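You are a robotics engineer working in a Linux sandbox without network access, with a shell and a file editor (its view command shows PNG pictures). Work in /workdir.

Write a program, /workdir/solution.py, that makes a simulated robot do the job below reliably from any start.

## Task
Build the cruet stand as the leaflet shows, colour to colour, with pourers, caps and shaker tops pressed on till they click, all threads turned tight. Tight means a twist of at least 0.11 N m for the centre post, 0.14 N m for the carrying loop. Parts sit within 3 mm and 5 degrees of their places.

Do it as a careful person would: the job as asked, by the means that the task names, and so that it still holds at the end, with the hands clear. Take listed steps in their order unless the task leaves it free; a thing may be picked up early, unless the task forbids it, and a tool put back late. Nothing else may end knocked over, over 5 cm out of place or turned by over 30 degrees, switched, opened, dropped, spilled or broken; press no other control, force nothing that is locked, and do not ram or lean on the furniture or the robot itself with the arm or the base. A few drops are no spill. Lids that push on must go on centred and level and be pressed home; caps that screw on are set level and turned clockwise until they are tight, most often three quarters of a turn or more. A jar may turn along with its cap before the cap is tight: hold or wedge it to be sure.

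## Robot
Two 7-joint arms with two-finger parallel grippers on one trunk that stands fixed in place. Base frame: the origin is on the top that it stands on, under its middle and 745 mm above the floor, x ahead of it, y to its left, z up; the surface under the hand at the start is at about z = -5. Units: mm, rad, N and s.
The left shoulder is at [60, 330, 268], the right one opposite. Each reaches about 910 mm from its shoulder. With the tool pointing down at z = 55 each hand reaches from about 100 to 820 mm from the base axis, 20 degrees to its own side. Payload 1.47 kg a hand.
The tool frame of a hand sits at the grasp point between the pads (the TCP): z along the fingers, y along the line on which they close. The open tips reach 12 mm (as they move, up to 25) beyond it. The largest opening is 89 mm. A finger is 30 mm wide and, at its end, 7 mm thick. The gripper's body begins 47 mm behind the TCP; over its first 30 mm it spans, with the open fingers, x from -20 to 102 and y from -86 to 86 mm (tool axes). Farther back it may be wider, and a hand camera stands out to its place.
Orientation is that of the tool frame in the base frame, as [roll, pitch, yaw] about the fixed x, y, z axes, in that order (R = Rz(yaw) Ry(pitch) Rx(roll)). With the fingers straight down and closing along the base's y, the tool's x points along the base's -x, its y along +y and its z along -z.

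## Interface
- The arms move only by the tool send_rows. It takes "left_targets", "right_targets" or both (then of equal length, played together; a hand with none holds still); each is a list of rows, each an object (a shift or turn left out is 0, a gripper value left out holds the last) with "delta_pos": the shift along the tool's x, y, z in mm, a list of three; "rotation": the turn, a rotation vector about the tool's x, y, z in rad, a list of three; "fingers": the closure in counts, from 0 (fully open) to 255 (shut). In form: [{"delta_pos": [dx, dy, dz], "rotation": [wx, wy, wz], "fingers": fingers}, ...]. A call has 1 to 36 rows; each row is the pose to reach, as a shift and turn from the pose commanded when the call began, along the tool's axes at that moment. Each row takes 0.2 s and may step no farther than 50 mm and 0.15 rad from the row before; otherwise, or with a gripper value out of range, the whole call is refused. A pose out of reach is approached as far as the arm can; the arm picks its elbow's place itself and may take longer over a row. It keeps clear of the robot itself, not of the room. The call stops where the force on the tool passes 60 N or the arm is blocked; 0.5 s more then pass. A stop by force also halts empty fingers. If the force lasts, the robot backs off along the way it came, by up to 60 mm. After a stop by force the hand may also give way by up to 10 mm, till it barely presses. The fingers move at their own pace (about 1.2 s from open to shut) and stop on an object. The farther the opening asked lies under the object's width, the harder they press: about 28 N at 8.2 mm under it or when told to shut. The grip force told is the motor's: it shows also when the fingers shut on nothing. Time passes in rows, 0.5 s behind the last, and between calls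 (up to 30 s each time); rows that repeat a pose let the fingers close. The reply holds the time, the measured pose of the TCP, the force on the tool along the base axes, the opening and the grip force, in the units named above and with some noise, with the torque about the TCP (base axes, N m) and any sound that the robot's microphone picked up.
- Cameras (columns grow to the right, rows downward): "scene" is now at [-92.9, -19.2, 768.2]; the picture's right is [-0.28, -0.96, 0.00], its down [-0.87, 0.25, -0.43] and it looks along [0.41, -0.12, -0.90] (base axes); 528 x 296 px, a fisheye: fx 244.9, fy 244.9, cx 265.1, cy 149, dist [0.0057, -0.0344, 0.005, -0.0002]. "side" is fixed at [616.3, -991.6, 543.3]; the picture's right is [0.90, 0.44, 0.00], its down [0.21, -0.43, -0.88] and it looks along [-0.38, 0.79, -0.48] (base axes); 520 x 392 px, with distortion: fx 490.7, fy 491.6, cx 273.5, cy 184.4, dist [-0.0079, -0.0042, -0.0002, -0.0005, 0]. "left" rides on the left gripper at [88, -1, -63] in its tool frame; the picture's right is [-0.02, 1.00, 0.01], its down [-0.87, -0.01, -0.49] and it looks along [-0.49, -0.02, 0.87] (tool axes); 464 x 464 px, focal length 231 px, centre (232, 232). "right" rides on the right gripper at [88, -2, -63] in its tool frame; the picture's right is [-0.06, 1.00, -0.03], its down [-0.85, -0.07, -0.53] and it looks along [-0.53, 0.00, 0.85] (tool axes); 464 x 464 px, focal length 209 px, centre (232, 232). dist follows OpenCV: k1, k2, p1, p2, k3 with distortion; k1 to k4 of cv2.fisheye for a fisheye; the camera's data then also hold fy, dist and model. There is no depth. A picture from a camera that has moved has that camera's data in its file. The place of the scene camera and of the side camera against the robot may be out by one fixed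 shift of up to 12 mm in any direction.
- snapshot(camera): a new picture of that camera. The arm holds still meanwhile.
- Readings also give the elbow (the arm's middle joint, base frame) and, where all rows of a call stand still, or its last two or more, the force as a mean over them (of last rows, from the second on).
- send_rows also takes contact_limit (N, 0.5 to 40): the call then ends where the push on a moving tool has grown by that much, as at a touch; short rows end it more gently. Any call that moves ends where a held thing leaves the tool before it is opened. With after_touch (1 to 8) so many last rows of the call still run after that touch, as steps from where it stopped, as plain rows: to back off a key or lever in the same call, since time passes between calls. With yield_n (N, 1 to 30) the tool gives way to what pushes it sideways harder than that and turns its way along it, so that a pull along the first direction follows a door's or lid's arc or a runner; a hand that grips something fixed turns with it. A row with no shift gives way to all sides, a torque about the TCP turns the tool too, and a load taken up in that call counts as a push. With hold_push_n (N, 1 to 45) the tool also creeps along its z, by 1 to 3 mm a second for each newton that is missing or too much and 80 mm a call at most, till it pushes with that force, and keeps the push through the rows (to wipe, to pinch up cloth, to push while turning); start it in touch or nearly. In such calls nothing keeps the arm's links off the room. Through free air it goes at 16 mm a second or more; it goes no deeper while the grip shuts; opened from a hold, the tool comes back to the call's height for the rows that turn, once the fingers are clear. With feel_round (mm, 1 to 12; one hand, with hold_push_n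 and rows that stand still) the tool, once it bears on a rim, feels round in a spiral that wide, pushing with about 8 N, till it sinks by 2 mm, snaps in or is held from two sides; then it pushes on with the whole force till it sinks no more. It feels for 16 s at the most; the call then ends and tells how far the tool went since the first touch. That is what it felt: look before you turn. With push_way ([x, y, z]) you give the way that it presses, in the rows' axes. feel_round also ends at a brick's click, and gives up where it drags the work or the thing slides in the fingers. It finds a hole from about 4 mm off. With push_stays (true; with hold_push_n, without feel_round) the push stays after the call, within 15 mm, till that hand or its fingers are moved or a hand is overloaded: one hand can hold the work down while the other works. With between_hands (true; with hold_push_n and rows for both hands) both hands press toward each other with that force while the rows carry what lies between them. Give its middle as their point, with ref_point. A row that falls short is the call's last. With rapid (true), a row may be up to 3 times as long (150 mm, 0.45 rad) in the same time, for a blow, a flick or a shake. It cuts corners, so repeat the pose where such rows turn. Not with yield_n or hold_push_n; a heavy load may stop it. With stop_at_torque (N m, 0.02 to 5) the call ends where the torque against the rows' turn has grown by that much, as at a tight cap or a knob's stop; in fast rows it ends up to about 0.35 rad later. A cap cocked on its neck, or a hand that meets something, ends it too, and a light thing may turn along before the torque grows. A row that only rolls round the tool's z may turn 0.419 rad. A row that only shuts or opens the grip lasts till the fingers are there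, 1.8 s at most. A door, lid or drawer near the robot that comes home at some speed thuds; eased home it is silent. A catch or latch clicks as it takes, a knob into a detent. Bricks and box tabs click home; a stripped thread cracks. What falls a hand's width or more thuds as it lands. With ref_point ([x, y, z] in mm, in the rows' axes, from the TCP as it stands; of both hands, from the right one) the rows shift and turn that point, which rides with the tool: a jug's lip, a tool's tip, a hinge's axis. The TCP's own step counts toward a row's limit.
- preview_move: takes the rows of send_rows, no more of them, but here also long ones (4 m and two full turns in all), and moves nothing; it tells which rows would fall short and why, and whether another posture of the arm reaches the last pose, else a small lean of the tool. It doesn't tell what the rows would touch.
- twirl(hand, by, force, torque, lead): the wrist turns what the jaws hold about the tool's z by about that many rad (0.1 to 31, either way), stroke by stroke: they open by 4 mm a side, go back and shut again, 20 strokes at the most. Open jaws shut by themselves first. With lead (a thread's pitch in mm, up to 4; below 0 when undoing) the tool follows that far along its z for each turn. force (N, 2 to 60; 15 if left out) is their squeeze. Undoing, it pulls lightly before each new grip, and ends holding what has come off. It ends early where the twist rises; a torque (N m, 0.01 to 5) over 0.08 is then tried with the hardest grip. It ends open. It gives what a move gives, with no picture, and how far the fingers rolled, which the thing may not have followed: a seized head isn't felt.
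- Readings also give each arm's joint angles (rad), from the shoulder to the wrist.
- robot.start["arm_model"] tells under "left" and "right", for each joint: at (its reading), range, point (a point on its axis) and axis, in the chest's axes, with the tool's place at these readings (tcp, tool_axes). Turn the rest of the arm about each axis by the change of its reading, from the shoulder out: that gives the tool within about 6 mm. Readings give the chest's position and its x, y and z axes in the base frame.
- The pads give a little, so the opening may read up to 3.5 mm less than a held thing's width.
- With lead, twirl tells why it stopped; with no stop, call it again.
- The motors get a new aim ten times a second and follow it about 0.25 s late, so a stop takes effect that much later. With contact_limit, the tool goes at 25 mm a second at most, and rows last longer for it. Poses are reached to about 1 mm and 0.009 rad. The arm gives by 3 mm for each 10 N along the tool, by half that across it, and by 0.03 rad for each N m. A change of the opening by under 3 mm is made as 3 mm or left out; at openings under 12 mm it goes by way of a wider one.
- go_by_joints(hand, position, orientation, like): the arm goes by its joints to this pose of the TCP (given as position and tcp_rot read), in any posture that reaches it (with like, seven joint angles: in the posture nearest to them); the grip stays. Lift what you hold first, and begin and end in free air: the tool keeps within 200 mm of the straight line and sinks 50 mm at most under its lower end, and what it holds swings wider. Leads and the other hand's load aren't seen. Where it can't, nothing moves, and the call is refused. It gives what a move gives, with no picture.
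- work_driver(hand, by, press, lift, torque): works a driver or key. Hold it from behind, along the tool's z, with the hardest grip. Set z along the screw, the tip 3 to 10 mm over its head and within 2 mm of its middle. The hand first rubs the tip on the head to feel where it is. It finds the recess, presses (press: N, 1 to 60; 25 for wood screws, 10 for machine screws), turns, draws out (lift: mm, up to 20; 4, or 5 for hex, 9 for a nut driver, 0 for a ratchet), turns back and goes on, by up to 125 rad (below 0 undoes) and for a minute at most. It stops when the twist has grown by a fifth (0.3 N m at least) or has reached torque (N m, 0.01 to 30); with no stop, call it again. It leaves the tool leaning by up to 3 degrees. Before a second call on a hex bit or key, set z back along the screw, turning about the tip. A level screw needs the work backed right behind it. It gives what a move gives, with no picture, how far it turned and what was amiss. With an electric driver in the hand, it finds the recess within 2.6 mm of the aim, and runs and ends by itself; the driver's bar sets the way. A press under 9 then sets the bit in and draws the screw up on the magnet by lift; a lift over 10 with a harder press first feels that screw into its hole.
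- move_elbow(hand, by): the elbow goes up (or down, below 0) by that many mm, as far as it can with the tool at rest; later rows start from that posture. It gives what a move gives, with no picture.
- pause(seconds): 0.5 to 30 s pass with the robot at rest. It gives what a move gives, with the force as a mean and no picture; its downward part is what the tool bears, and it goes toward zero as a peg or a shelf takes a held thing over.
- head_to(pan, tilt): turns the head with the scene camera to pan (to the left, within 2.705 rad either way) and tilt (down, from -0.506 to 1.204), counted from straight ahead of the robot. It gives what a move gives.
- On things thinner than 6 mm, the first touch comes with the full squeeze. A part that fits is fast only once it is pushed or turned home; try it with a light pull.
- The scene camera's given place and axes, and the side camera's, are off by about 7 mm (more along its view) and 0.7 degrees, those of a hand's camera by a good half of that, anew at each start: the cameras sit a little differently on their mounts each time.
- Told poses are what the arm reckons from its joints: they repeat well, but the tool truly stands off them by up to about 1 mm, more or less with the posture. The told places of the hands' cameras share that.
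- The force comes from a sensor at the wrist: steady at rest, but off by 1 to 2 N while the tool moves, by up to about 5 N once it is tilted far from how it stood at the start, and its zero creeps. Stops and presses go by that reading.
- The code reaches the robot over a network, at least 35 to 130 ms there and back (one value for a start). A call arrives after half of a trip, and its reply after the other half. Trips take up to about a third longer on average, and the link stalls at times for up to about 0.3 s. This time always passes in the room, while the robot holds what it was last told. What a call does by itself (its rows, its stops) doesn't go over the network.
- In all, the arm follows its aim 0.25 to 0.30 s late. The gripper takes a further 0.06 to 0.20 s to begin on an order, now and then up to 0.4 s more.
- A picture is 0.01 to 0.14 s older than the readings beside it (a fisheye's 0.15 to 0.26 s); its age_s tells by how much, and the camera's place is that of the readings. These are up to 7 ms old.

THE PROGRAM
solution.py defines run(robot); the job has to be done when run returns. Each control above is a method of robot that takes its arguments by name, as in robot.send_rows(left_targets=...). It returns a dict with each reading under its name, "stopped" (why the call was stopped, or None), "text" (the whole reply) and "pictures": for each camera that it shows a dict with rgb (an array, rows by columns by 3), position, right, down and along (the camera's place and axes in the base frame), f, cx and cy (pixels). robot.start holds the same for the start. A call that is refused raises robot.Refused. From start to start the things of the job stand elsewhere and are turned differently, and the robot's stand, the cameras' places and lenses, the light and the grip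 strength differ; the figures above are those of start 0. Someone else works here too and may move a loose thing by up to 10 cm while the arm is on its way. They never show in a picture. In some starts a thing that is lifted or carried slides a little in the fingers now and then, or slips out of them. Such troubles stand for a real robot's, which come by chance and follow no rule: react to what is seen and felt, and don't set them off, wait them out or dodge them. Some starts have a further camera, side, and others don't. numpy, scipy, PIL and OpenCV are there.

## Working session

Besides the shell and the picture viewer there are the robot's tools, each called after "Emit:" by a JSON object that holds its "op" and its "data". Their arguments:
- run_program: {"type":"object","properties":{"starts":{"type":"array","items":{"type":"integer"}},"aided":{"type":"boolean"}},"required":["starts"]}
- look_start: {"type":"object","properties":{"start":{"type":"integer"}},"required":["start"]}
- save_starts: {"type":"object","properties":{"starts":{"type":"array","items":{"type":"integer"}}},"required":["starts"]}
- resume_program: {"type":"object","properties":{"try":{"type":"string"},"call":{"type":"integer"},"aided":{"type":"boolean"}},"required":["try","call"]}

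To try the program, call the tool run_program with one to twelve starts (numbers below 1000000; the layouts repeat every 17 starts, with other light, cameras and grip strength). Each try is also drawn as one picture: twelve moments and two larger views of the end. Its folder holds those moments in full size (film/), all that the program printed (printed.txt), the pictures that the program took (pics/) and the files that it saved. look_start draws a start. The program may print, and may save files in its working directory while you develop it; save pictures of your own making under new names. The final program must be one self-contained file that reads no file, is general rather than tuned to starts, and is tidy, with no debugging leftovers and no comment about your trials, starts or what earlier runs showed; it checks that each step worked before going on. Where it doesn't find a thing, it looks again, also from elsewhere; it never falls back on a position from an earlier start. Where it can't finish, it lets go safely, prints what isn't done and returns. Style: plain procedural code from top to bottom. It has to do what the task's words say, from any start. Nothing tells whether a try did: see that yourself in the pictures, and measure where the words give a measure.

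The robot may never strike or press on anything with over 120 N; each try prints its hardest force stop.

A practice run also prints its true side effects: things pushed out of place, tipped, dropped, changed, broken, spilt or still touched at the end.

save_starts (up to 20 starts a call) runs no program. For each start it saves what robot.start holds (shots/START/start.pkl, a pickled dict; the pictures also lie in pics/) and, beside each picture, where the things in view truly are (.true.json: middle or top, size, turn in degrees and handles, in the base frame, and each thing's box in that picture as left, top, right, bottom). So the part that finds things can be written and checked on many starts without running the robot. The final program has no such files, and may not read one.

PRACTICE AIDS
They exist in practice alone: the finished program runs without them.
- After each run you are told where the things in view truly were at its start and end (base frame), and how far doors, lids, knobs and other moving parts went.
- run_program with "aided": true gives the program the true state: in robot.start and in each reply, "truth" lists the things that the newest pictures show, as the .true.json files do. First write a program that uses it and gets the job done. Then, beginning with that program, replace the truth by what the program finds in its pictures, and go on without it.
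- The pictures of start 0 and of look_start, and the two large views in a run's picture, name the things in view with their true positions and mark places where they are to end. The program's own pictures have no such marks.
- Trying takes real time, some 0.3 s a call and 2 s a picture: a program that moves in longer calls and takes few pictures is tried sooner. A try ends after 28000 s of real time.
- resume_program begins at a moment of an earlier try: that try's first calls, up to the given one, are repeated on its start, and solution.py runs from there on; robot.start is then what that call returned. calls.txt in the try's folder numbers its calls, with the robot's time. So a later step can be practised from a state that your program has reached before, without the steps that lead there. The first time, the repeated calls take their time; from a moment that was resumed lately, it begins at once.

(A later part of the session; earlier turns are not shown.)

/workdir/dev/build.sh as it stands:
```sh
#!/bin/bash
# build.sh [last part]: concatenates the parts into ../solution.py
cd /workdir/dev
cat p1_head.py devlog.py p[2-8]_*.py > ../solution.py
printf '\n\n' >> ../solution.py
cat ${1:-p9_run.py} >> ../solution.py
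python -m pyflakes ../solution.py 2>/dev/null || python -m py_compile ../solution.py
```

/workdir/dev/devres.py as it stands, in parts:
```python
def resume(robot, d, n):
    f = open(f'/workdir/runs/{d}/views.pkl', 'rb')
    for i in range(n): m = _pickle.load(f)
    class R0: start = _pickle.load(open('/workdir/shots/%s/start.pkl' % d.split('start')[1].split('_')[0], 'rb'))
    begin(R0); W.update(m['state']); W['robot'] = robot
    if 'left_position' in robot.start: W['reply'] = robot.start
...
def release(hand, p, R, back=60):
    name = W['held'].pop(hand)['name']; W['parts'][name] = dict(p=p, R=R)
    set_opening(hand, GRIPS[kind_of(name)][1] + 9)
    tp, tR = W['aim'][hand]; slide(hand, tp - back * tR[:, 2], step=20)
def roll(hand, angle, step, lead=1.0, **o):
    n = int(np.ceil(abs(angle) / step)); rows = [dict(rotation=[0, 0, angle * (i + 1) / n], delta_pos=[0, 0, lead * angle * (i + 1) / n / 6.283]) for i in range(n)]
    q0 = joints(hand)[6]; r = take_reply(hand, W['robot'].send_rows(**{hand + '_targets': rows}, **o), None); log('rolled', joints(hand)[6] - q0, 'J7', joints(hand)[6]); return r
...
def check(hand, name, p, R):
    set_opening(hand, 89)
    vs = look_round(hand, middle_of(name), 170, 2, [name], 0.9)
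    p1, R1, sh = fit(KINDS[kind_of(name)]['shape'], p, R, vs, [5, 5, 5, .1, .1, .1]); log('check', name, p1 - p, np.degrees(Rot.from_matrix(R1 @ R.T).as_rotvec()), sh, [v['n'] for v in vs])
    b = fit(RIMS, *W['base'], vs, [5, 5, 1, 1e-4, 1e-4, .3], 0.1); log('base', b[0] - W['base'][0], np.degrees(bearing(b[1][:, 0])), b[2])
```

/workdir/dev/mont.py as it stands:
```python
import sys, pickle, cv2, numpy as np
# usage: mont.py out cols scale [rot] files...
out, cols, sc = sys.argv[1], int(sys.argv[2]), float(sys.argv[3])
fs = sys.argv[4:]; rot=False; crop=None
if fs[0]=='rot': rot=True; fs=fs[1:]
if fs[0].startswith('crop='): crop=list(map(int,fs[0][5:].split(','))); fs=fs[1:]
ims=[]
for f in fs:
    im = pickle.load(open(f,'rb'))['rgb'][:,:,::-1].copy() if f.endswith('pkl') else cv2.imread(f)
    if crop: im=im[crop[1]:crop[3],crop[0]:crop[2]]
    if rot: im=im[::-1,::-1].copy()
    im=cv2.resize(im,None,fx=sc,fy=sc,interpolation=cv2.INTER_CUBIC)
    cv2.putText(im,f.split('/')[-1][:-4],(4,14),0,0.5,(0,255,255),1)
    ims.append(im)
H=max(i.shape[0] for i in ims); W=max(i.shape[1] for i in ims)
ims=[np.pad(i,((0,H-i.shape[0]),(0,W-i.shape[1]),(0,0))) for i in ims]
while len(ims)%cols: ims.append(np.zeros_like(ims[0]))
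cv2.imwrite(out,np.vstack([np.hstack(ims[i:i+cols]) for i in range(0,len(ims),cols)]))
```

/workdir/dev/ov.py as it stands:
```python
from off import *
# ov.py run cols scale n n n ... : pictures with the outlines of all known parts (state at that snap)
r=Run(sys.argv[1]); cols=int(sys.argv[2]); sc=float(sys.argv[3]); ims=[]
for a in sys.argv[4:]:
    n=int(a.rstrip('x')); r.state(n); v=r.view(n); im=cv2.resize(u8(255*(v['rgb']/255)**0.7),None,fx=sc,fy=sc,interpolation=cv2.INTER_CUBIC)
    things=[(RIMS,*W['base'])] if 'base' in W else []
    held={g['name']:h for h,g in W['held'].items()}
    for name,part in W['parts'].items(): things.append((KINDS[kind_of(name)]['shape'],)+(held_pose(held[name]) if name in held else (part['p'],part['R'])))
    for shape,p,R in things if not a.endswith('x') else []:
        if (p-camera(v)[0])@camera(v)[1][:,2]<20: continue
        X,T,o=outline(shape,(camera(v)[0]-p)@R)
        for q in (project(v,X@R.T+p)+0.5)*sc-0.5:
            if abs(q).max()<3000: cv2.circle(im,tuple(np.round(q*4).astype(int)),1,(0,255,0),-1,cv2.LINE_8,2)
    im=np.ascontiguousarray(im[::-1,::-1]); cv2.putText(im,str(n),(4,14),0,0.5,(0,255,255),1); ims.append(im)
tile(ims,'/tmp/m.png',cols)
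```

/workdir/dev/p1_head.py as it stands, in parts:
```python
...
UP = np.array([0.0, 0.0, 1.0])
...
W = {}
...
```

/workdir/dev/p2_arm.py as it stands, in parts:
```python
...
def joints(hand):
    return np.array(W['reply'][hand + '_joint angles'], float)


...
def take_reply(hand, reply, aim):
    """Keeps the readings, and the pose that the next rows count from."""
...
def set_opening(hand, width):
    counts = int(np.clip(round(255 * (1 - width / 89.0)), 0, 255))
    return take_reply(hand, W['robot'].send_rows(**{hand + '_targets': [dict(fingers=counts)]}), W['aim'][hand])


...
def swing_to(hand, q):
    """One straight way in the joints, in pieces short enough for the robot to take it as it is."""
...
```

View /workdir/start0/pics/000_scene.png

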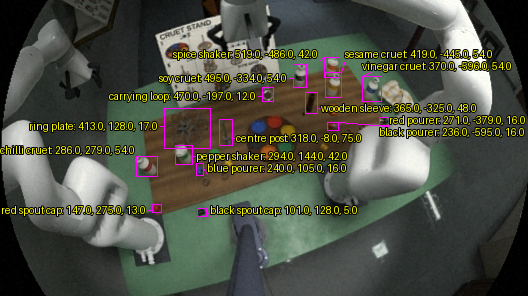

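View /workdir/start0/pics/000_side.png

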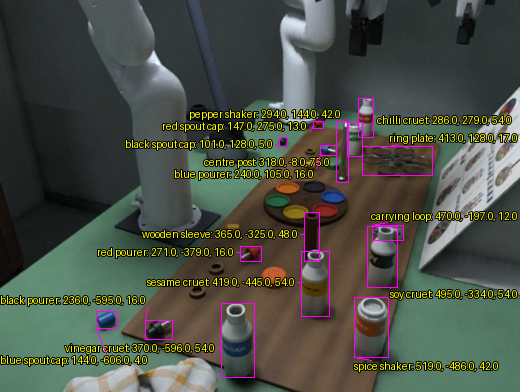

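```bash
cd /workdir && ls runs/003_start0 runs/003_start0/pics runs/005_start0 | head -80; dev/lg runs/012_start0 | cut -c1-220 | head -120
```

```text
runs/003_start0:
a0.pkl
calls.txt
film
film.png
l0.pkl
l1.pkl
l2.pkl
l3.pkl
l4.pkl
l5.pkl
l6.pkl
l7.pkl
l8.pkl
pics
printed.txt
solution.py

runs/003_start0/pics:
000_left.json
000_left.png
000_right.json
000_right.png
000_scene.json
000_scene.png
000_side.json
000_side.png
002_right.json
002_right.png
003_right.json
003_right.png
005_right.json
005_right.png
008_right.json
008_right.png
010_right.json
010_right.png
012_right.json
012_right.png
015_right.json
015_right.png
017_right.json
017_right.png
019_right.json
019_right.png
022_right.json
022_right.png
024_right.json
024_right.png

runs/005_start0:
b0.pkl
b1.pkl
b2.pkl
b3.pkl
b4.pkl
b5.pkl
b6.pkl
b7.pkl
b8.pkl
calls.txt
cap0.pkl
cap1.pkl
cap2.pkl
cruet0.pkl
cruet1.pkl
film
film.png
loop0.pkl
loop1.pkl
loop2.pkl
pics
plate0.pkl
plate1.pkl
plate2.pkl
post0.pkl
post1.pkl
pourer0.pkl
pourer1.pkl
pourer2.pkl
142 [0.12 -0.57 0.57 2.8 0.37 0.89 1.4]
147 . right [286.2 -156.3 127.7] e [0.49 0.47 0.25] F [0.3 0.4 0.1] T [-0.05 0.04 0.] w 18.7 0.2
149 . right [286.2 -156.8 127.6] e [0.49 -0.03 0.15] F [0.6 -2.4 0.3] T [0.12 0.09 0.] w 12.1 27.9
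154 . right [286.1 -156.4 126.7] e None F [1.4 -0.8 -0.1] T [0.2 0.11 -0.01] w 11.5 27.3
154 rolled 5.0 J7 2.2
155 . right [286.1 -156.5 126.6] e [0. -0.1 -0.1] F [0.5 0.1 -0.1] T [0. 0.08 0.] w 21.6 0.0
160 . right [286.2 -156.3 127.] e [0.51 0.46 -0.45] F [0.2 0.3 0.3] T [-0.04 0.04 0.] w 21.6 0.0
196 . right [286.2 -159.7 127.] e None F [0.1 -0.1 0.] T [0.02 0.03 0.] w 38.9 0.0 fingers rolled: 5.288 strokes: 4 stopped: it turns too hard, or the strokes slip, at about 0.15 N m
196 [-0.1 -0.67 0.78 2.79 0.56 0.95 0.68]
198 . right [286.2 -159.7 126.9] e [0. 0. -0.1] F [0.1 -0.2 0.2] T [0.03 0.03 0.] w 20.9 0.1
199 . right [286.8 -159.9 197.6] e [0.49 -0.42 0.6] F [0.6 0.4 0.4] T [-0.04 0.09 0.] w 20.9 0.1
201 . right [286.7 -159.9 197.2] e [0.39 -0.42 0.2] F [0.5 0.2 0.4] T [-0.01 0.08 0.] w 88.4 0.0
203 . right [306.9 -170.1 142.9] e [-0.61 -0.11 -0.37] F [0.3 -0.1 0.1] T [0.02 0.03 0.01] w 88.4 0.1
203 snap 1 right
205 . right [298. -135.1 143.7] e [-0.28 0.45 0.43] F [0.8 0.7 0.2] T [-0.08 0.1 -0.01] w 88.4 0.1
205 snap 2 right
205 check post [0.51 -2.35 0.61] [-0.06 0.18 0.] 0.45 [1, 2]
205 base [2.7 -0.53 2.89] -1.42 0.06
205 grip plate left 0 4.18 4.69 7.04 [0.36 -0.04 0.08 2.61 0.01 0.57 -0.7]
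206 . left [340.6 339.4 450.] e [0.52 -0.6 -0.] F [0.3 0.4 -0.1] T [-0.05 0.06 -0.01] w 88.7 0.1
209 . right [340.4 -339.5 449.2] e [0.4 0.3 -0.8] F [0.1 -0.2 0.2] T [0.04 0.02 0.] w 88.4 0.0
211 . left [407.3 115.5 170.6] e [0.61 0.07 0.59] F [-0.1 0.2 0.1] T [-0.02 -0.01 -0.01] w 88.7 0.2
211 snap 3 left
214 . left [478.1 239.5 99.1] e [-0.41 -0.33 0.19] F [-0.4 0. -0.2] T [-0.01 -0.02 0.03] w 88.7 0.0
214 snap 4 left
214 measured plate 0.64 0.72 0.47 [412.63 127.87 12.86] [0. 0. 1.] [-0.97 0.46 1.55] [3, 4]
214 grip plate left 0 2.06 2.75 5.73 [0.36 -0.04 0.08 2.62 0.01 0.56 -0.72]
218 . left [478.2 239.6 99.] e [-0.31 -0.23 0.09] F [-0.5 -0.1 -0.3] T [-0.01 -0.03 0.03] w 40.9 0.0
220 . left [512.3 198. 535.8] e [-0.38 -0.11 0.5] F [0.3 0.2 -0.5] T [-0.06 -0.01 -0.03] w 40.9 0.1
222 . left [392.2 175.5 68.1] e [0.83 0.16 0.04] F [0.6 0.3 -0.1] T [-0.04 0.08 0.] w 40.9 0.2
222 snap 5 left
224 . left [391.4 175.4 33.2] e [0.06 0.08 0.14] F [0.3 0.4 -0.1] T [-0.06 0.05 0.] w 40.9 0.0
226 . left [391.4 175.4 33.2] e [0.06 0.08 0.14] F [0.4 0.4 -0.1] T [-0.05 0.06 0.] w 27.5 27.9
226 held [52.1 -0.14 20.24] [-0. 0. -1.]
226 snap 6 left
227 . left [391.5 175.8 73.4] e [0.16 0.48 0.34] F [0.5 0.7 -0.9] T [-0.06 0.1 -0.01] w 27.5 27.9
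229 . left [414.2 -9.9 570.9] e [1.16 -0.3 -1.92] F [-0.2 0.4 -1.3] T [-0.03 -0.06 -0.03] w 27.5 27.4
232 . left [309.4 -110.9 195.2] e [0.33 -0.02 1.54] F [0.3 -0.1 -0.7] T [0.05 0.04 -0.01] w 27.5 27.4
232 snap 7 left
232 inhand plate [-0.07 -0.6 1.75] [0.32 -0.05 -0.] 0.41
238 . left [308.8 -111.8 103.2] e [-0.27 -0.92 38.54] F [0.4 -2.6 -1.5] T [0.06 -0.01 0.06] w 27.5 28.3 stopped in row 26: touch
238 touch [-0.16 -1. 34.6]
238 snap 8 left
252 . left [316.9 -106.4 68.3] e None F [-7.5 1.6 9.5] T [-0.34 0.33 -0.4] w 27.5 28.2 the left tool went since the first touch: [7.0, 5.7, -2.2]
252 felt [4.07 6.24 0.38]
253 . left [313.5 -105.2 66.6] e [0.36 -0.56 1.94] F [-8.6 3.3 12.8] T [-0.43 0.34 -0.52] w 28.1 27.6
253 touch [4.22 5.65 -1.74]
256 . left [313.3 -104.9 66.1] e [0.16 -0.26 1.44] F [0.3 -0.3 0.1] T [0.05 0.05 0.] w 40.0 0.0
257 . left [316.6 -103.1 188.9] e [3.46 1.54 -5.76] F [0.5 0.3 -0.6] T [-0.02 0.07 -0.02] w 40.0 0.0
259 . left [316.8 -104.3 189.5] e [3.66 0.34 -5.16] F [0.2 0.2 -0.1] T [-0.03 0.03 -0.02] w 88.7 0.0
261 . left [303.4 -102.5 600.5] e [1.08 -0.17 -2.08] F [-0.5 0.3 -0.4] T [-0.06 -0.07 0.02] w 88.7 0.1
263 . left [263.8 -144.9 152.] e [-0.04 -0.12 -0.27] F [0.1 0.3 -0.3] T [-0.05 -0.01 -0.03] w 88.7 0.0
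263 snap 9 left
265 . left [283.6 -161.8 155.4] e [0.55 0.13 0.07] F [0.1 0.1 -0.6] T [0.02 0. 0.] w 88.7 0.1
265 snap 10 left
265 check plate [1.46 2.99 0.16] [1.19 0.73 0.24] 0.23 [9, 10]
265 base [-0.55 1.7 0.52] 3.0 0.07
265 grip sleeve right 0 0.0 0.38 1.97 [0.02 -0.43 0. 2.76 0. 0.82 0.02]
268 . right [340.4 -339.5 449.3] e [0.4 0.3 -0.7] F [0.1 0.1 0.3] T [-0.01 0.02 -0.01] w 88.4 0.1
270 . left [340.3 340.6 450.5] e [0.28 0.58 0.5] F [0.4 0.1 -0.4] T [-0.01 0.07 -0.01] w 88.7 0.1
272 . right [362.1 -324.8 176.9] e [-0.67 -0.37 0.22] F [0. 0. 0.1] T [0. -0.01 -0.01] w 88.4 0.1
272 snap 11 right
275 . right [363.7 -323.2 176.5] e [-0.26 0.04 -0.18] F [-0.2 0.5 -0.2] T [-0.05 0. 0.] w 88.4 0.1
275 snap 12 right
275 measured sleeve 0.77 0.82 0.68 [364.89 -325.31 3.68] [-0. 0. 1.] [0.79 -0.77 0.37] [11, 12]
275 grip sleeve right 0 0.0 0.23 1.87 [-0.04 -0.43 0.06 2.75 0.03 0.82 0.9]
277 . right [363.6 -323.2 176.3] e [-0.36 0.04 -0.38] F [0.3 0.6 -0.1] T [-0.07 0.05 0.02] w 34.7 0.1
278 . right [364.5 -325.4 131.8] e [-0.18 -0.25 0.18] F [0.2 0. 0.1] T [0.02 0.05 0.] w 34.7 0.0
278 snap 13 right
281 . right [364.1 -325.3 86.8] e [-0.65 -0.1 0.18] F [0.2 -0.1 0.1] T [0.02 0.03 -0.01] w 34.7 0.0
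282 . right [363.9 -325.3 86.6] e [-0.85 -0.1 -0.02] F [0. 0.2 0.] T [-0.04 0.04 -0.01] w 22.9 27.8
282 held [0.77 -0.82 82.92] [-0. 0. -1.]
282 snap 14 right
283 . right [364.3 -325.4 127.1] e [-0.45 -0.2 0.48] F [0. 0.4 -0.2] T [-0.05 0.01 -0.01] w 22.9 27.4
285 . right [284.6 -157.2 325.4] e [-0.63 0.27 0.17] F [0. -0.1 -0.4] T [0.03 0.01 0.01] w 22.9 28.3
286 . right [285. -157.6 255.5] e [-0.23 -0.13 0.27] F [0.2 0.7 -0.3] T [-0.09 0.04 0.02] w 22.9 27.8
286 snap 15 right
286 inhand sleeve [-0.33 -0.35 -0.74] [0.2 -0.78 -0.] 0.66
288 . right [285.5 -157.2 241.6] e [0.27 0.27 102.37] F [-0.1 0. 0.] T [0. 0.03 0.] w 22.9 27.7 stopped in row 7: touch
288 touch [0.33 0.33 98.37]
288 snap 16 right
298 . right [289. -151.5 162.] e None F [0.2 0.1 -0.2] T [-0.01 0.03 0.] w 22.9 28.1 the right tool went since the first touch: [3.3, 5.7, -79.5]
298 felt [4.65 7.04 18.79]
300 . right [289.9 -150.2 144.5] e [0.02 0.23 5.27] F [-0.1 0.3 0.7] T [-0.04 0. 0.] w 22.9 27.8 stopped in row 6: touch
300 touch [5.34 7.71 1.28]
301 . right [289.6 -151.2 144.5] e [-0.3 -1. 0.] F [-0.2 0.1 0.2] T [-0.01 -0.02 0.01] w 32.0 0.0
303 . right [289.3 -151.5 204.7] e [-0.35 -1.03 0.2] F [0.5 0.2 0.6] T [-0.04 0.09 0.] w 32.0 0.0
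304 . right [289.4 -151.4 204.6] e [-0.25 -0.93 0.1] F [0.4 0. 0.3] T [-0.01 0.08 0.] w 88.7 0.1
306 . right [307.4 -169.6 238.9] e [-0.11 0.39 0.63] F [0.8 0.7 0.] T [-0.09 0.1 0.1] w 88.7 0.1
306 snap 17 right
308 . right [298.5 -135.7 238.1] e [0.22 -0.15 -0.17] F [0.1 0.4 0.] T [-0.05 0.02 0.] w 88.7 0.1
308 snap 18 right
308 check sleeve [2.83 3.85 -1.68] [1.77 -0.23 0.] 0.36 [17, 18]
308 base [1.83 0.41 4.49] 2.66 0.09
308 grip loop right -75 1.0 2.39 3.27 [0.33 -0.08 -0.01 2.66 -1.15 0.26 1.59]
309 . right [298.4 -136. 238.1] e [0.12 -0.45 -0.17] F [0.2 0.3 0.1] T [-0.02 0.03 -0.01] w 88.7 0.1
310 . right [474.8 -202.4 101.1] e [-1.09 -0.58 0.07] F [0.1 -0.5 0.] T [0.07 0.02 -0.03] w 88.7 0.1
310 snap 19 right
313 . right [478.9 -191.9 101.6] e [0.21 -0.51 0.57] F [0.4 0.4 -0.4] T [-0.02 0.07 0.02] w 88.7 0.1
313 snap 20 right
313 measured loop 0.46 0.48 0.34 [496.93 -203.9 19.19] [-0.94 0.2 -0.27] [-1.58 -2.42 -0.66] [19, 20]
313 grip loop right -75 1.91 3.05 4.0 [0.41 -0.05 0.04 2.6 -1.11 0.46 1.64]
315 . right [478.9 -191.6 101.4] e [0.21 -0.21 0.37] F [0.4 0.4 -0.4] T [-0.02 0.07 0.02] w 36.7 0.0
318 . right [453. -183.5 98.5] e [-0.73 0.28 0.13] F [0.1 -0.4 -0.1] T [0.05 0.02 0.02] w 36.7 0.1
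318 snap 21 right
321 . right [487.8 -200.3 36.1] e [-0.22 -0.41 0.14] F [0. 0.2 0.4] T [0.01 0.05 0.] w 36.7 0.1
323 . right [487.8 -200.3 36.] e [-0.22 -0.41 0.04] F [0. 0.1 0.4] T [0.02 0.04 0.] w 25.6 27.6
323 held [-0.19 -0.68 19.45] [-0.97 0. -0.26]
323 snap 22 right
324 . right [487.6 -200.3 76.1] e [-0.42 -0.41 0.14] F [0.4 0.3 0.2] T [0. 0.11 -0.03] w 25.6 27.8
327 . right [339.3 -339.9 450.1] e [-0.71 -0.1 0.1] F [0.3 0.3 -0.3] T [-0.04 0.06 0.01] w 25.6 27.9
329 . right [299.3 -170.4 179.4] e [-0.47 -0.52 0.25] F [0.2 1.2 0.2] T [-0.09 -0.04 0.15] w 25.6 28.1
329 snap 23 right
329 inhand loop [-1.66 -0.04 2.82] [0.2 -3.66 -0.75] 0.37
331 . right [299.4 -169.9 171.5] e [-0.37 -0.02 21.35] F [0.1 1. 1.8] T [-0.05 -0.06 0.09] w 25.6 28.2 stopped in row 5: touch
331 touch [-0.34 0.01 17.34]
331 snap 24 right
348 . right [300.4 -170.9 170.5] e None F [6. 1.5 8.6] T [0.15 -0.1 -0.01] w 25.6 27.7 the right tool went since the first touch: [0.4, -1.3, -0.7]
348 felt [0.94 -0.65 16.4]
348 snap 25 right
```

```bash
cd /workdir && python dev/mont.py /tmp/m.png 3 1.2 rot runs/003_start0/l{0,1,2,3,4,5}.pkl
```

```text
(no output)
```

View /tmp/m.png

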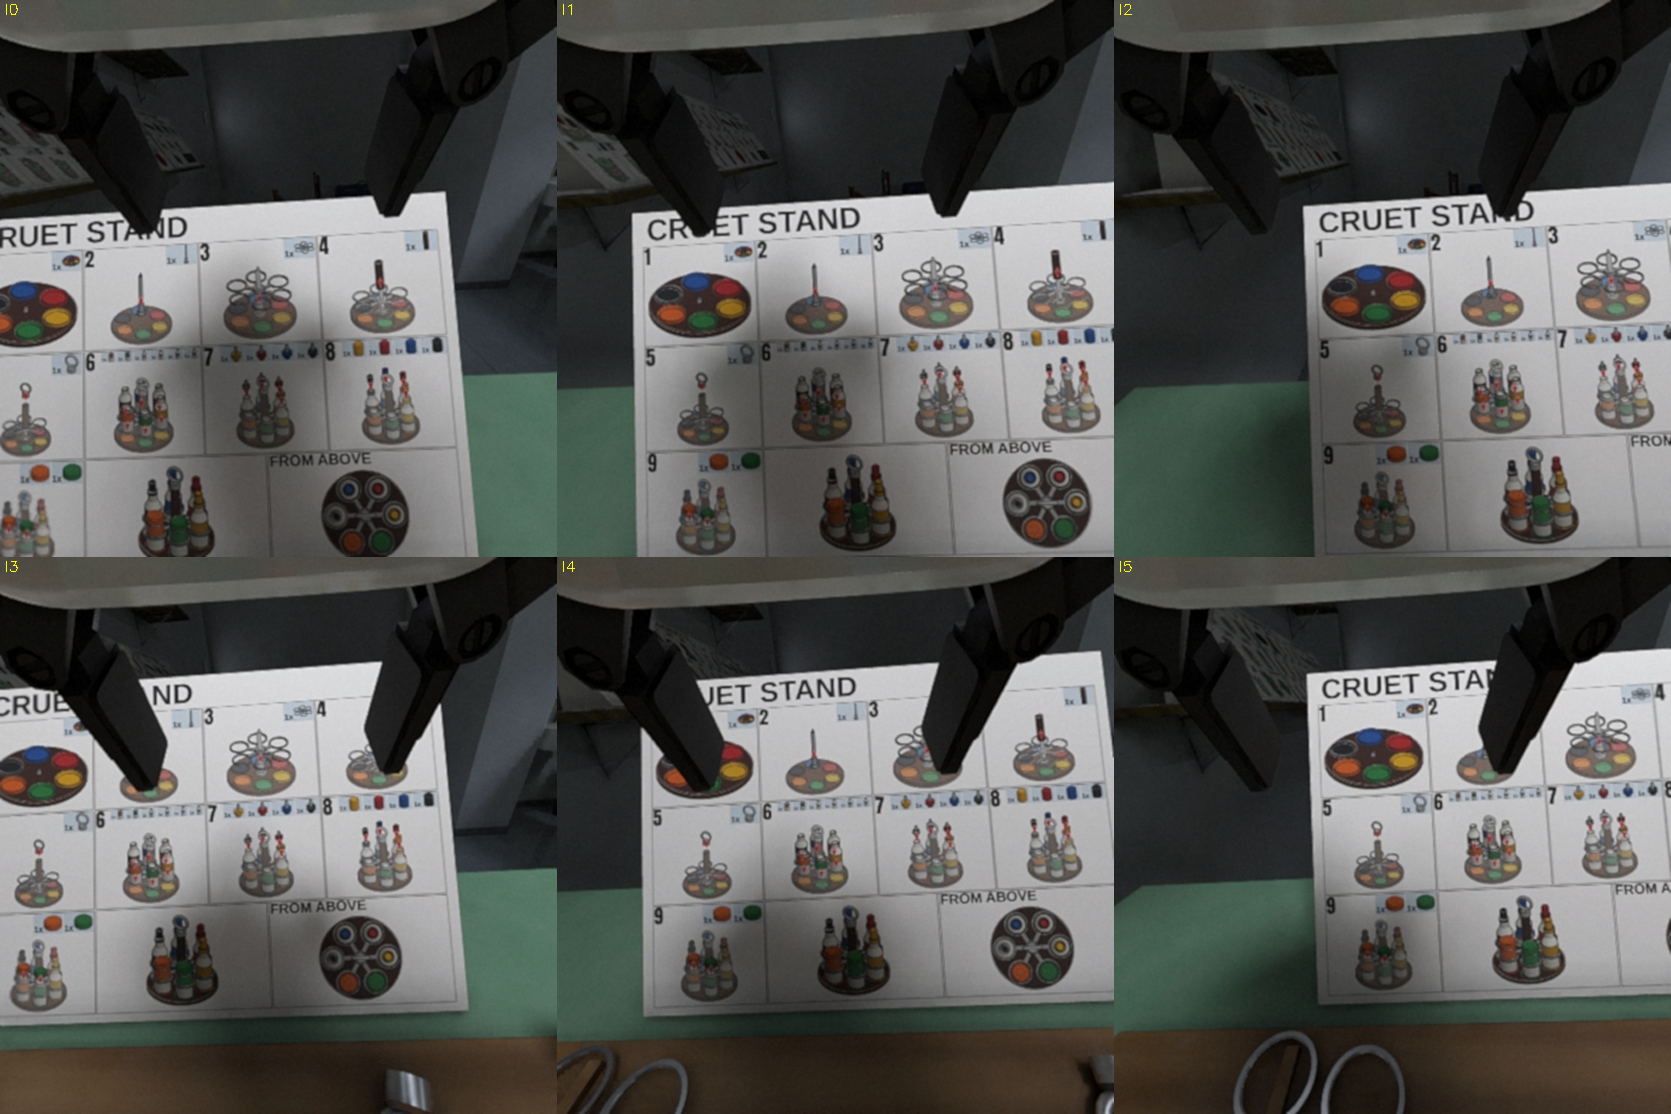

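```bash
cd /workdir/dev && python ov.py 012_start0 3 1.3 17 22 23 24 25 25x
```

```text
(no output)
```

View /tmp/m.png

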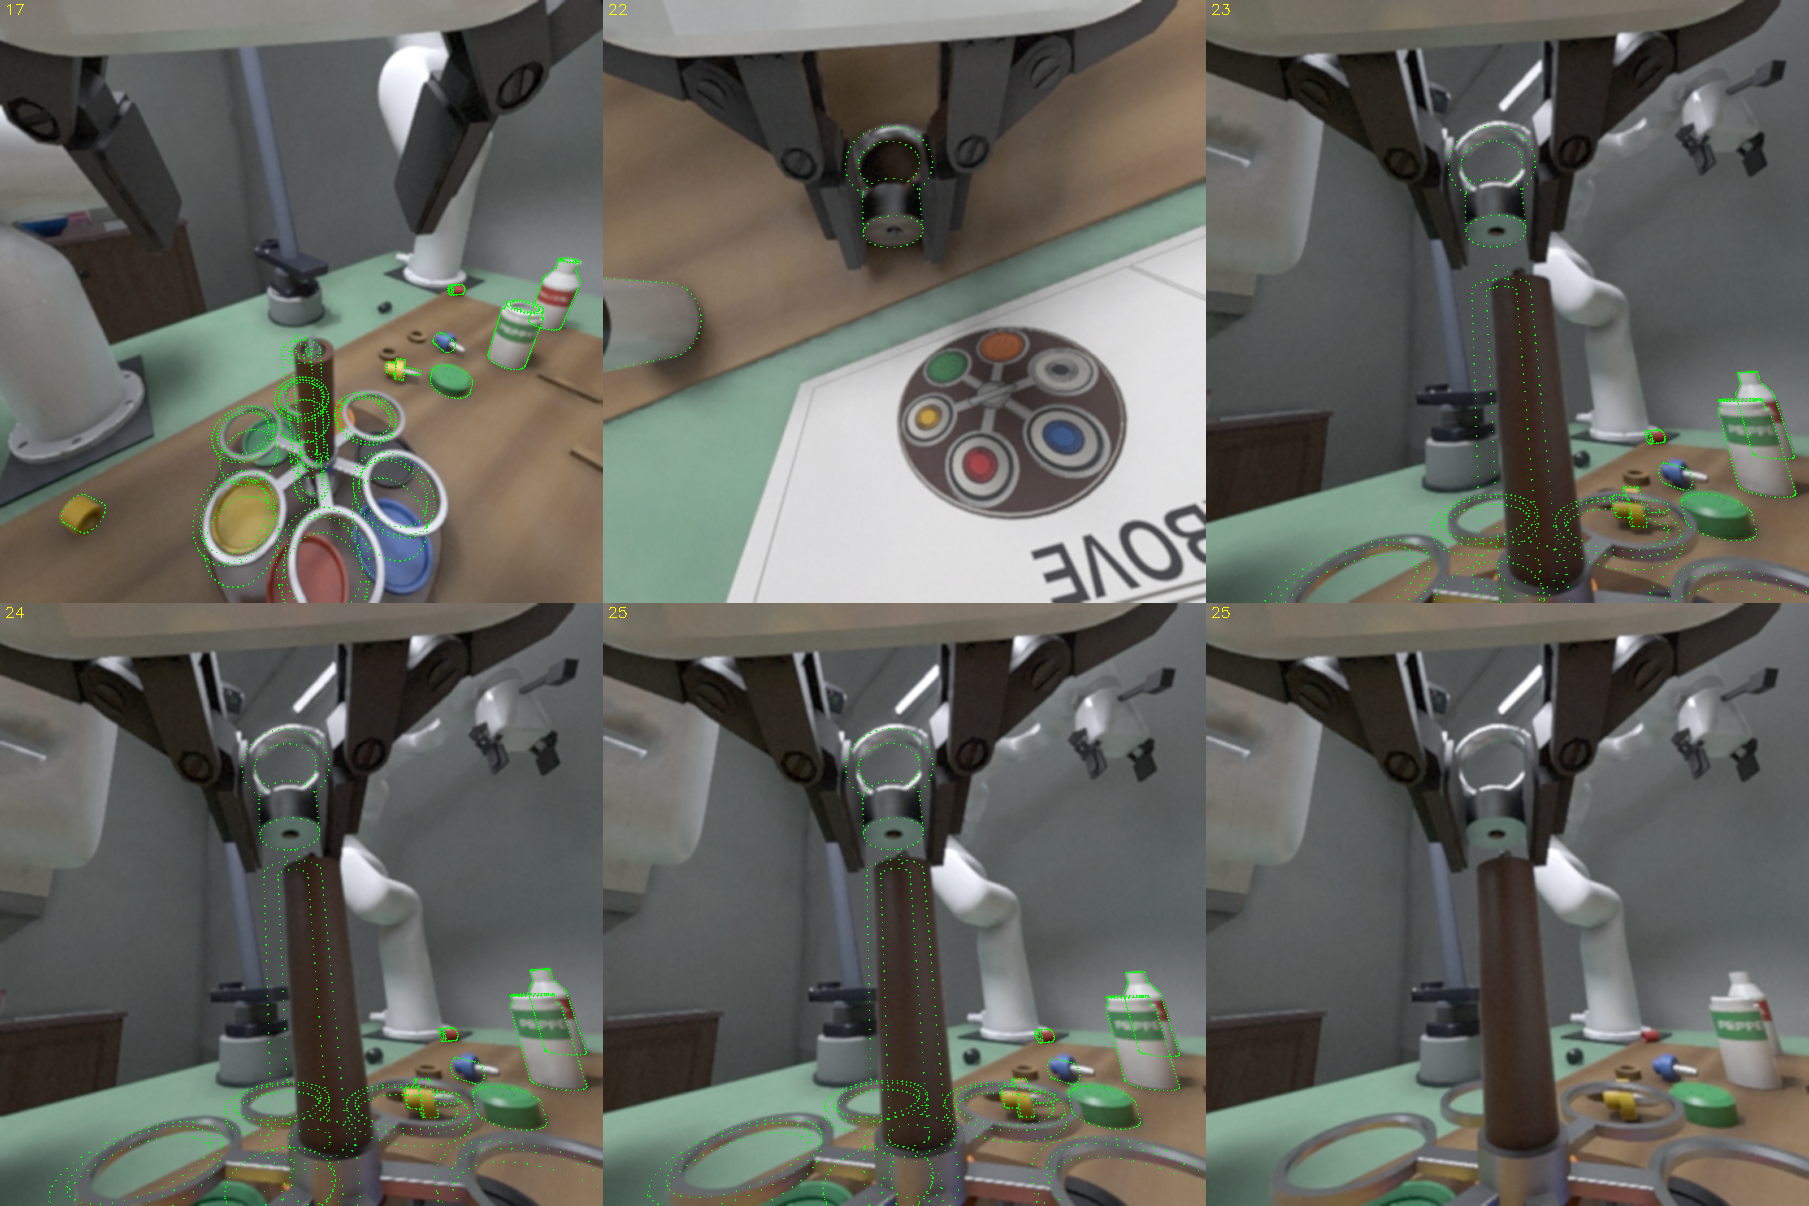

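```bash
cd /workdir/dev
cat > e8.py <<'E'
exec(open('/workdir/dev/devres.py').read())
def run(robot):
    resume(robot, '010_start0', 29); hand='right'
    q = joints(hand); q[6] = -2.8; swing_to(hand, q)
    set_opening(hand, 0)
    roll(hand, 5.6, 0.41, 1, stop_at_torque=0.06)
    set_opening(hand, 30); q[6] = -2.8; swing_to(hand, q)
    set_opening(hand, 0)
    roll(hand, 5.0, 0.2, 0, stop_at_torque=0.05, hold_push_n=8)
    for k in range(12):
        roll(hand, 0.15, 0.05, 0, hold_push_n=8)
    take_reply(hand, robot.pause(seconds=1), None)
    B = W['base'][0]; p, R = B - 4.6*UP, np.eye(3)
    release(hand, p, R, 70)
    check(hand, 'post', p, R)
E
./build.sh e8.py
```

```text
(no output)
```

Emit:
{"op": "resume_program", "data": {"try": "010_start0", "call": 65}}

```text
start 0: the program ran to its end; ended at 191 s after 27 calls; force stops 0; side effects: none; picture: runs/013_start0/film.png
truly, at the start (base frame, mm): ring plate middle [413.0, 128.0, 17.0], turned -36.0 degrees; wooden sleeve middle [365.0, -325.0, 48.0], turned 89.0 degrees; soy cruet middle [495.0, -334.0, 54.0], turned -63.0 degrees; vinegar cruet middle [370.0, -596.0, 54.0], turned -5.0 degrees; chilli cruet middle [286.0, 279.0, 54.0], turned -12.0 degrees; sesame cruet middle [419.0, -445.0, 54.0], turned -16.0 degrees; pepper shaker middle [294.0, 144.0, 42.0], turned 29.0 degrees; spice shaker middle [519.0, -486.0, 42.0], turned 120.0 degrees; centre post middle [318.0, -8.0, 75.0], turned -154.0 degrees; carrying loop middle [470.0, -197.0, 12.0], turned -103.0 degrees; black pourer middle [236.0, -595.0, 16.0], turned -125.0 degrees; black spout cap middle [101.0, 128.0, 5.0], turned -81.0 degrees; blue pourer middle [240.0, 105.0, 16.0], turned 180.0 degrees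; blue spout cap middle [144.0, -606.0, 4.0], turned 154.0 degrees; red pourer middle [271.0, -379.0, 16.0], turned 69.0 degrees; red spout cap middle [147.0, 275.0, 13.0], turned 70.0 degrees
truly, at the end (base frame, mm): ring plate middle [413.0, 128.0, 17.0], turned -36.0 degrees; wooden sleeve middle [365.0, -325.0, 48.0], turned 89.0 degrees; soy cruet middle [495.0, -334.0, 54.0], turned -63.0 degrees; vinegar cruet middle [370.0, -596.0, 54.0], turned -5.0 degrees; chilli cruet middle [286.0, 279.0, 54.0], turned -12.0 degrees; sesame cruet middle [419.0, -445.0, 54.0], turned -16.0 degrees; pepper shaker middle [294.0, 144.0, 42.0], turned 29.0 degrees; spice shaker middle [519.0, -486.0, 42.0], turned 120.0 degrees; centre post middle [286.0, -156.0, 87.0], turned 160.0 degrees; carrying loop middle [470.0, -197.0, 12.0], turned -103.0 degrees; black pourer middle [234.0, -594.0, 15.0], turned 160.0 degrees; black spout cap middle [101.0, 128.0, 5.0], turned -81.0 degrees; blue pourer middle [240.0, 103.0, 15.0], turned -92.0 degrees; blue spout cap middle [144.0, -606.0, 4.0], turned 154.0 degrees; red pourer middle [268.0, -378.0, 15.0], turned 157.0 degrees; red spout cap middle [145.0, 277.0, 12.0], turned 143.0 degrees
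```

```bash
cd /workdir && dev/lg | cut -c1-200
```

```text
147 . right [286.2 -156.3 127.5] e [0.49 0.47 0.05] F [0.3 0.3 0.] T [-0.03 0.05 0.] w 18.7 0.2
149 . right [286.2 -156.8 127.4] e [0.49 -0.03 -0.05] F [0.8 -2.2 0.5] T [0.07 0.1 -0.01] w 12.1 27.8
154 . right [286. -156.4 126.4] e None F [0.7 -0.5 -0.1] T [0.05 0.09 -0.01] w 11.5 27.3
154 rolled 4.99 J7 2.2
155 . right [286. -156.5 126.4] e [0. -0.1 0.] F [0.4 -0.2 0.] T [0.05 0.07 0.] w 29.5 0.0
161 . right [285.9 -155.5 127.5] e [0.19 1.27 0.05] F [0.7 0.2 0.2] T [-0.02 0.11 -0.01] w 29.5 0.1
163 . right [285.4 -156.4 127.5] e [-0.31 0.37 0.05] F [0.3 -0.3 -0.1] T [0.11 0.07 0.] w 12.1 28.0
165 . right [285.6 -156.2 127.3] e None F [0.2 0.1 0.6] T [-0.01 -0.01 -0.04] w 12.1 27.7 stopped in row 7: the torque grew by the amount asked
165 rolled 0.96 J7 -1.84
166 . right [285.7 -156.1 127.3] e None F [-3.1 -2.7 8.4] T [0. 0.07 0.1] w 12.1 27.6
166 rolled 0.13 J7 -1.71
167 . right [285.8 -156.3 127.3] e None F [-2.8 -4.1 8.4] T [0.08 0.13 0.1] w 11.5 27.9
167 rolled 0.13 J7 -1.57
168 . right [286.3 -157. 126.9] e None F [-3.7 -4.9 9.2] T [-0.08 0.1 0.14] w 12.1 27.7
168 rolled 0.13 J7 -1.44
170 . right [286.2 -156.7 126.7] e None F [-2.7 -1.9 7.9] T [-0.01 0.14 0.09] w 12.1 28.1
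170 rolled 0.14 J7 -1.31
171 . right [286. -156.1 126.6] e None F [-2.8 -1.7 7.9] T [-0.06 0.12 0.14] w 12.1 27.6
171 rolled 0.13 J7 -1.17
172 . right [286.3 -155.6 126.4] e None F [-1.8 0.1 7.] T [-0.03 0.14 0.11] w 12.1 27.8
172 rolled 0.13 J7 -1.04
173 . right [286.9 -154.9 126.5] e None F [-2.7 -0.4 9.4] T [0. 0.13 0.08] w 12.1 27.7
173 rolled 0.14 J7 -0.91
174 . right [287.2 -154.6 126.5] e None F [1.2 0.8 7.7] T [-0.02 0.13 0.15] w 12.1 28.0
174 rolled 0.13 J7 -0.78
176 . right [287.9 -154.5 126.3] e None F [3.6 1.2 6.8] T [0.01 0.18 0.03] w 12.1 27.8
176 rolled 0.13 J7 -0.64
177 . right [288.3 -154.6 126.1] e None F [3.1 -0.5 7.3] T [0.14 0.1 0.12] w 11.5 28.1
177 rolled 0.13 J7 -0.51
178 . right [288.9 -154.7 126.] e None F [3.7 -0.3 6.9] T [0.01 0.18 0.11] w 12.1 27.8
178 rolled 0.13 J7 -0.38
179 . right [289.2 -155.1 125.8] e None F [5.8 -2.7 9.3] T [-0.03 0.04 0.1] w 12.1 27.8
179 rolled 0.14 J7 -0.25
181 . right [289.1 -155.1 125.8] e None F [5.5 -2.4 9.3] T [-0.03 0.04 0.09] w 12.1 27.3
183 . right [289.2 -155.1 125.7] e [0.1 0. -0.1] F [0.4 -0.1 0.3] T [0.02 0.07 0.01] w 20.9 0.1
184 . right [286.4 -155.6 191.3] e [-2.31 -0.78 -4.5] F [0.4 -0.1 -0.3] T [0.02 0.07 0.] w 20.9 0.1
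186 . right [286.3 -155.6 191.6] e [-2.41 -0.78 -4.2] F [0.5 -0.1 -0.1] T [0.02 0.08 0.] w 88.4 0.1
188 . right [307.9 -168.8 143.1] e [0.39 1.19 -0.17] F [0.2 0.3 0.5] T [-0.05 0.01 0.03] w 88.4 0.0
188 snap 1 right
190 . right [297.7 -136.2 142.8] e [-0.58 -0.65 -0.47] F [0.3 0.4 0.5] T [-0.01 0.03 0.] w 88.4 0.1
190 snap 2 right
190 check post [-0.28 0.9 0.2] [-0.06 0.12 0.] 0.47 [1, 2]
190 base [-0.22 0.8 0.26] 3.15 0.6
```

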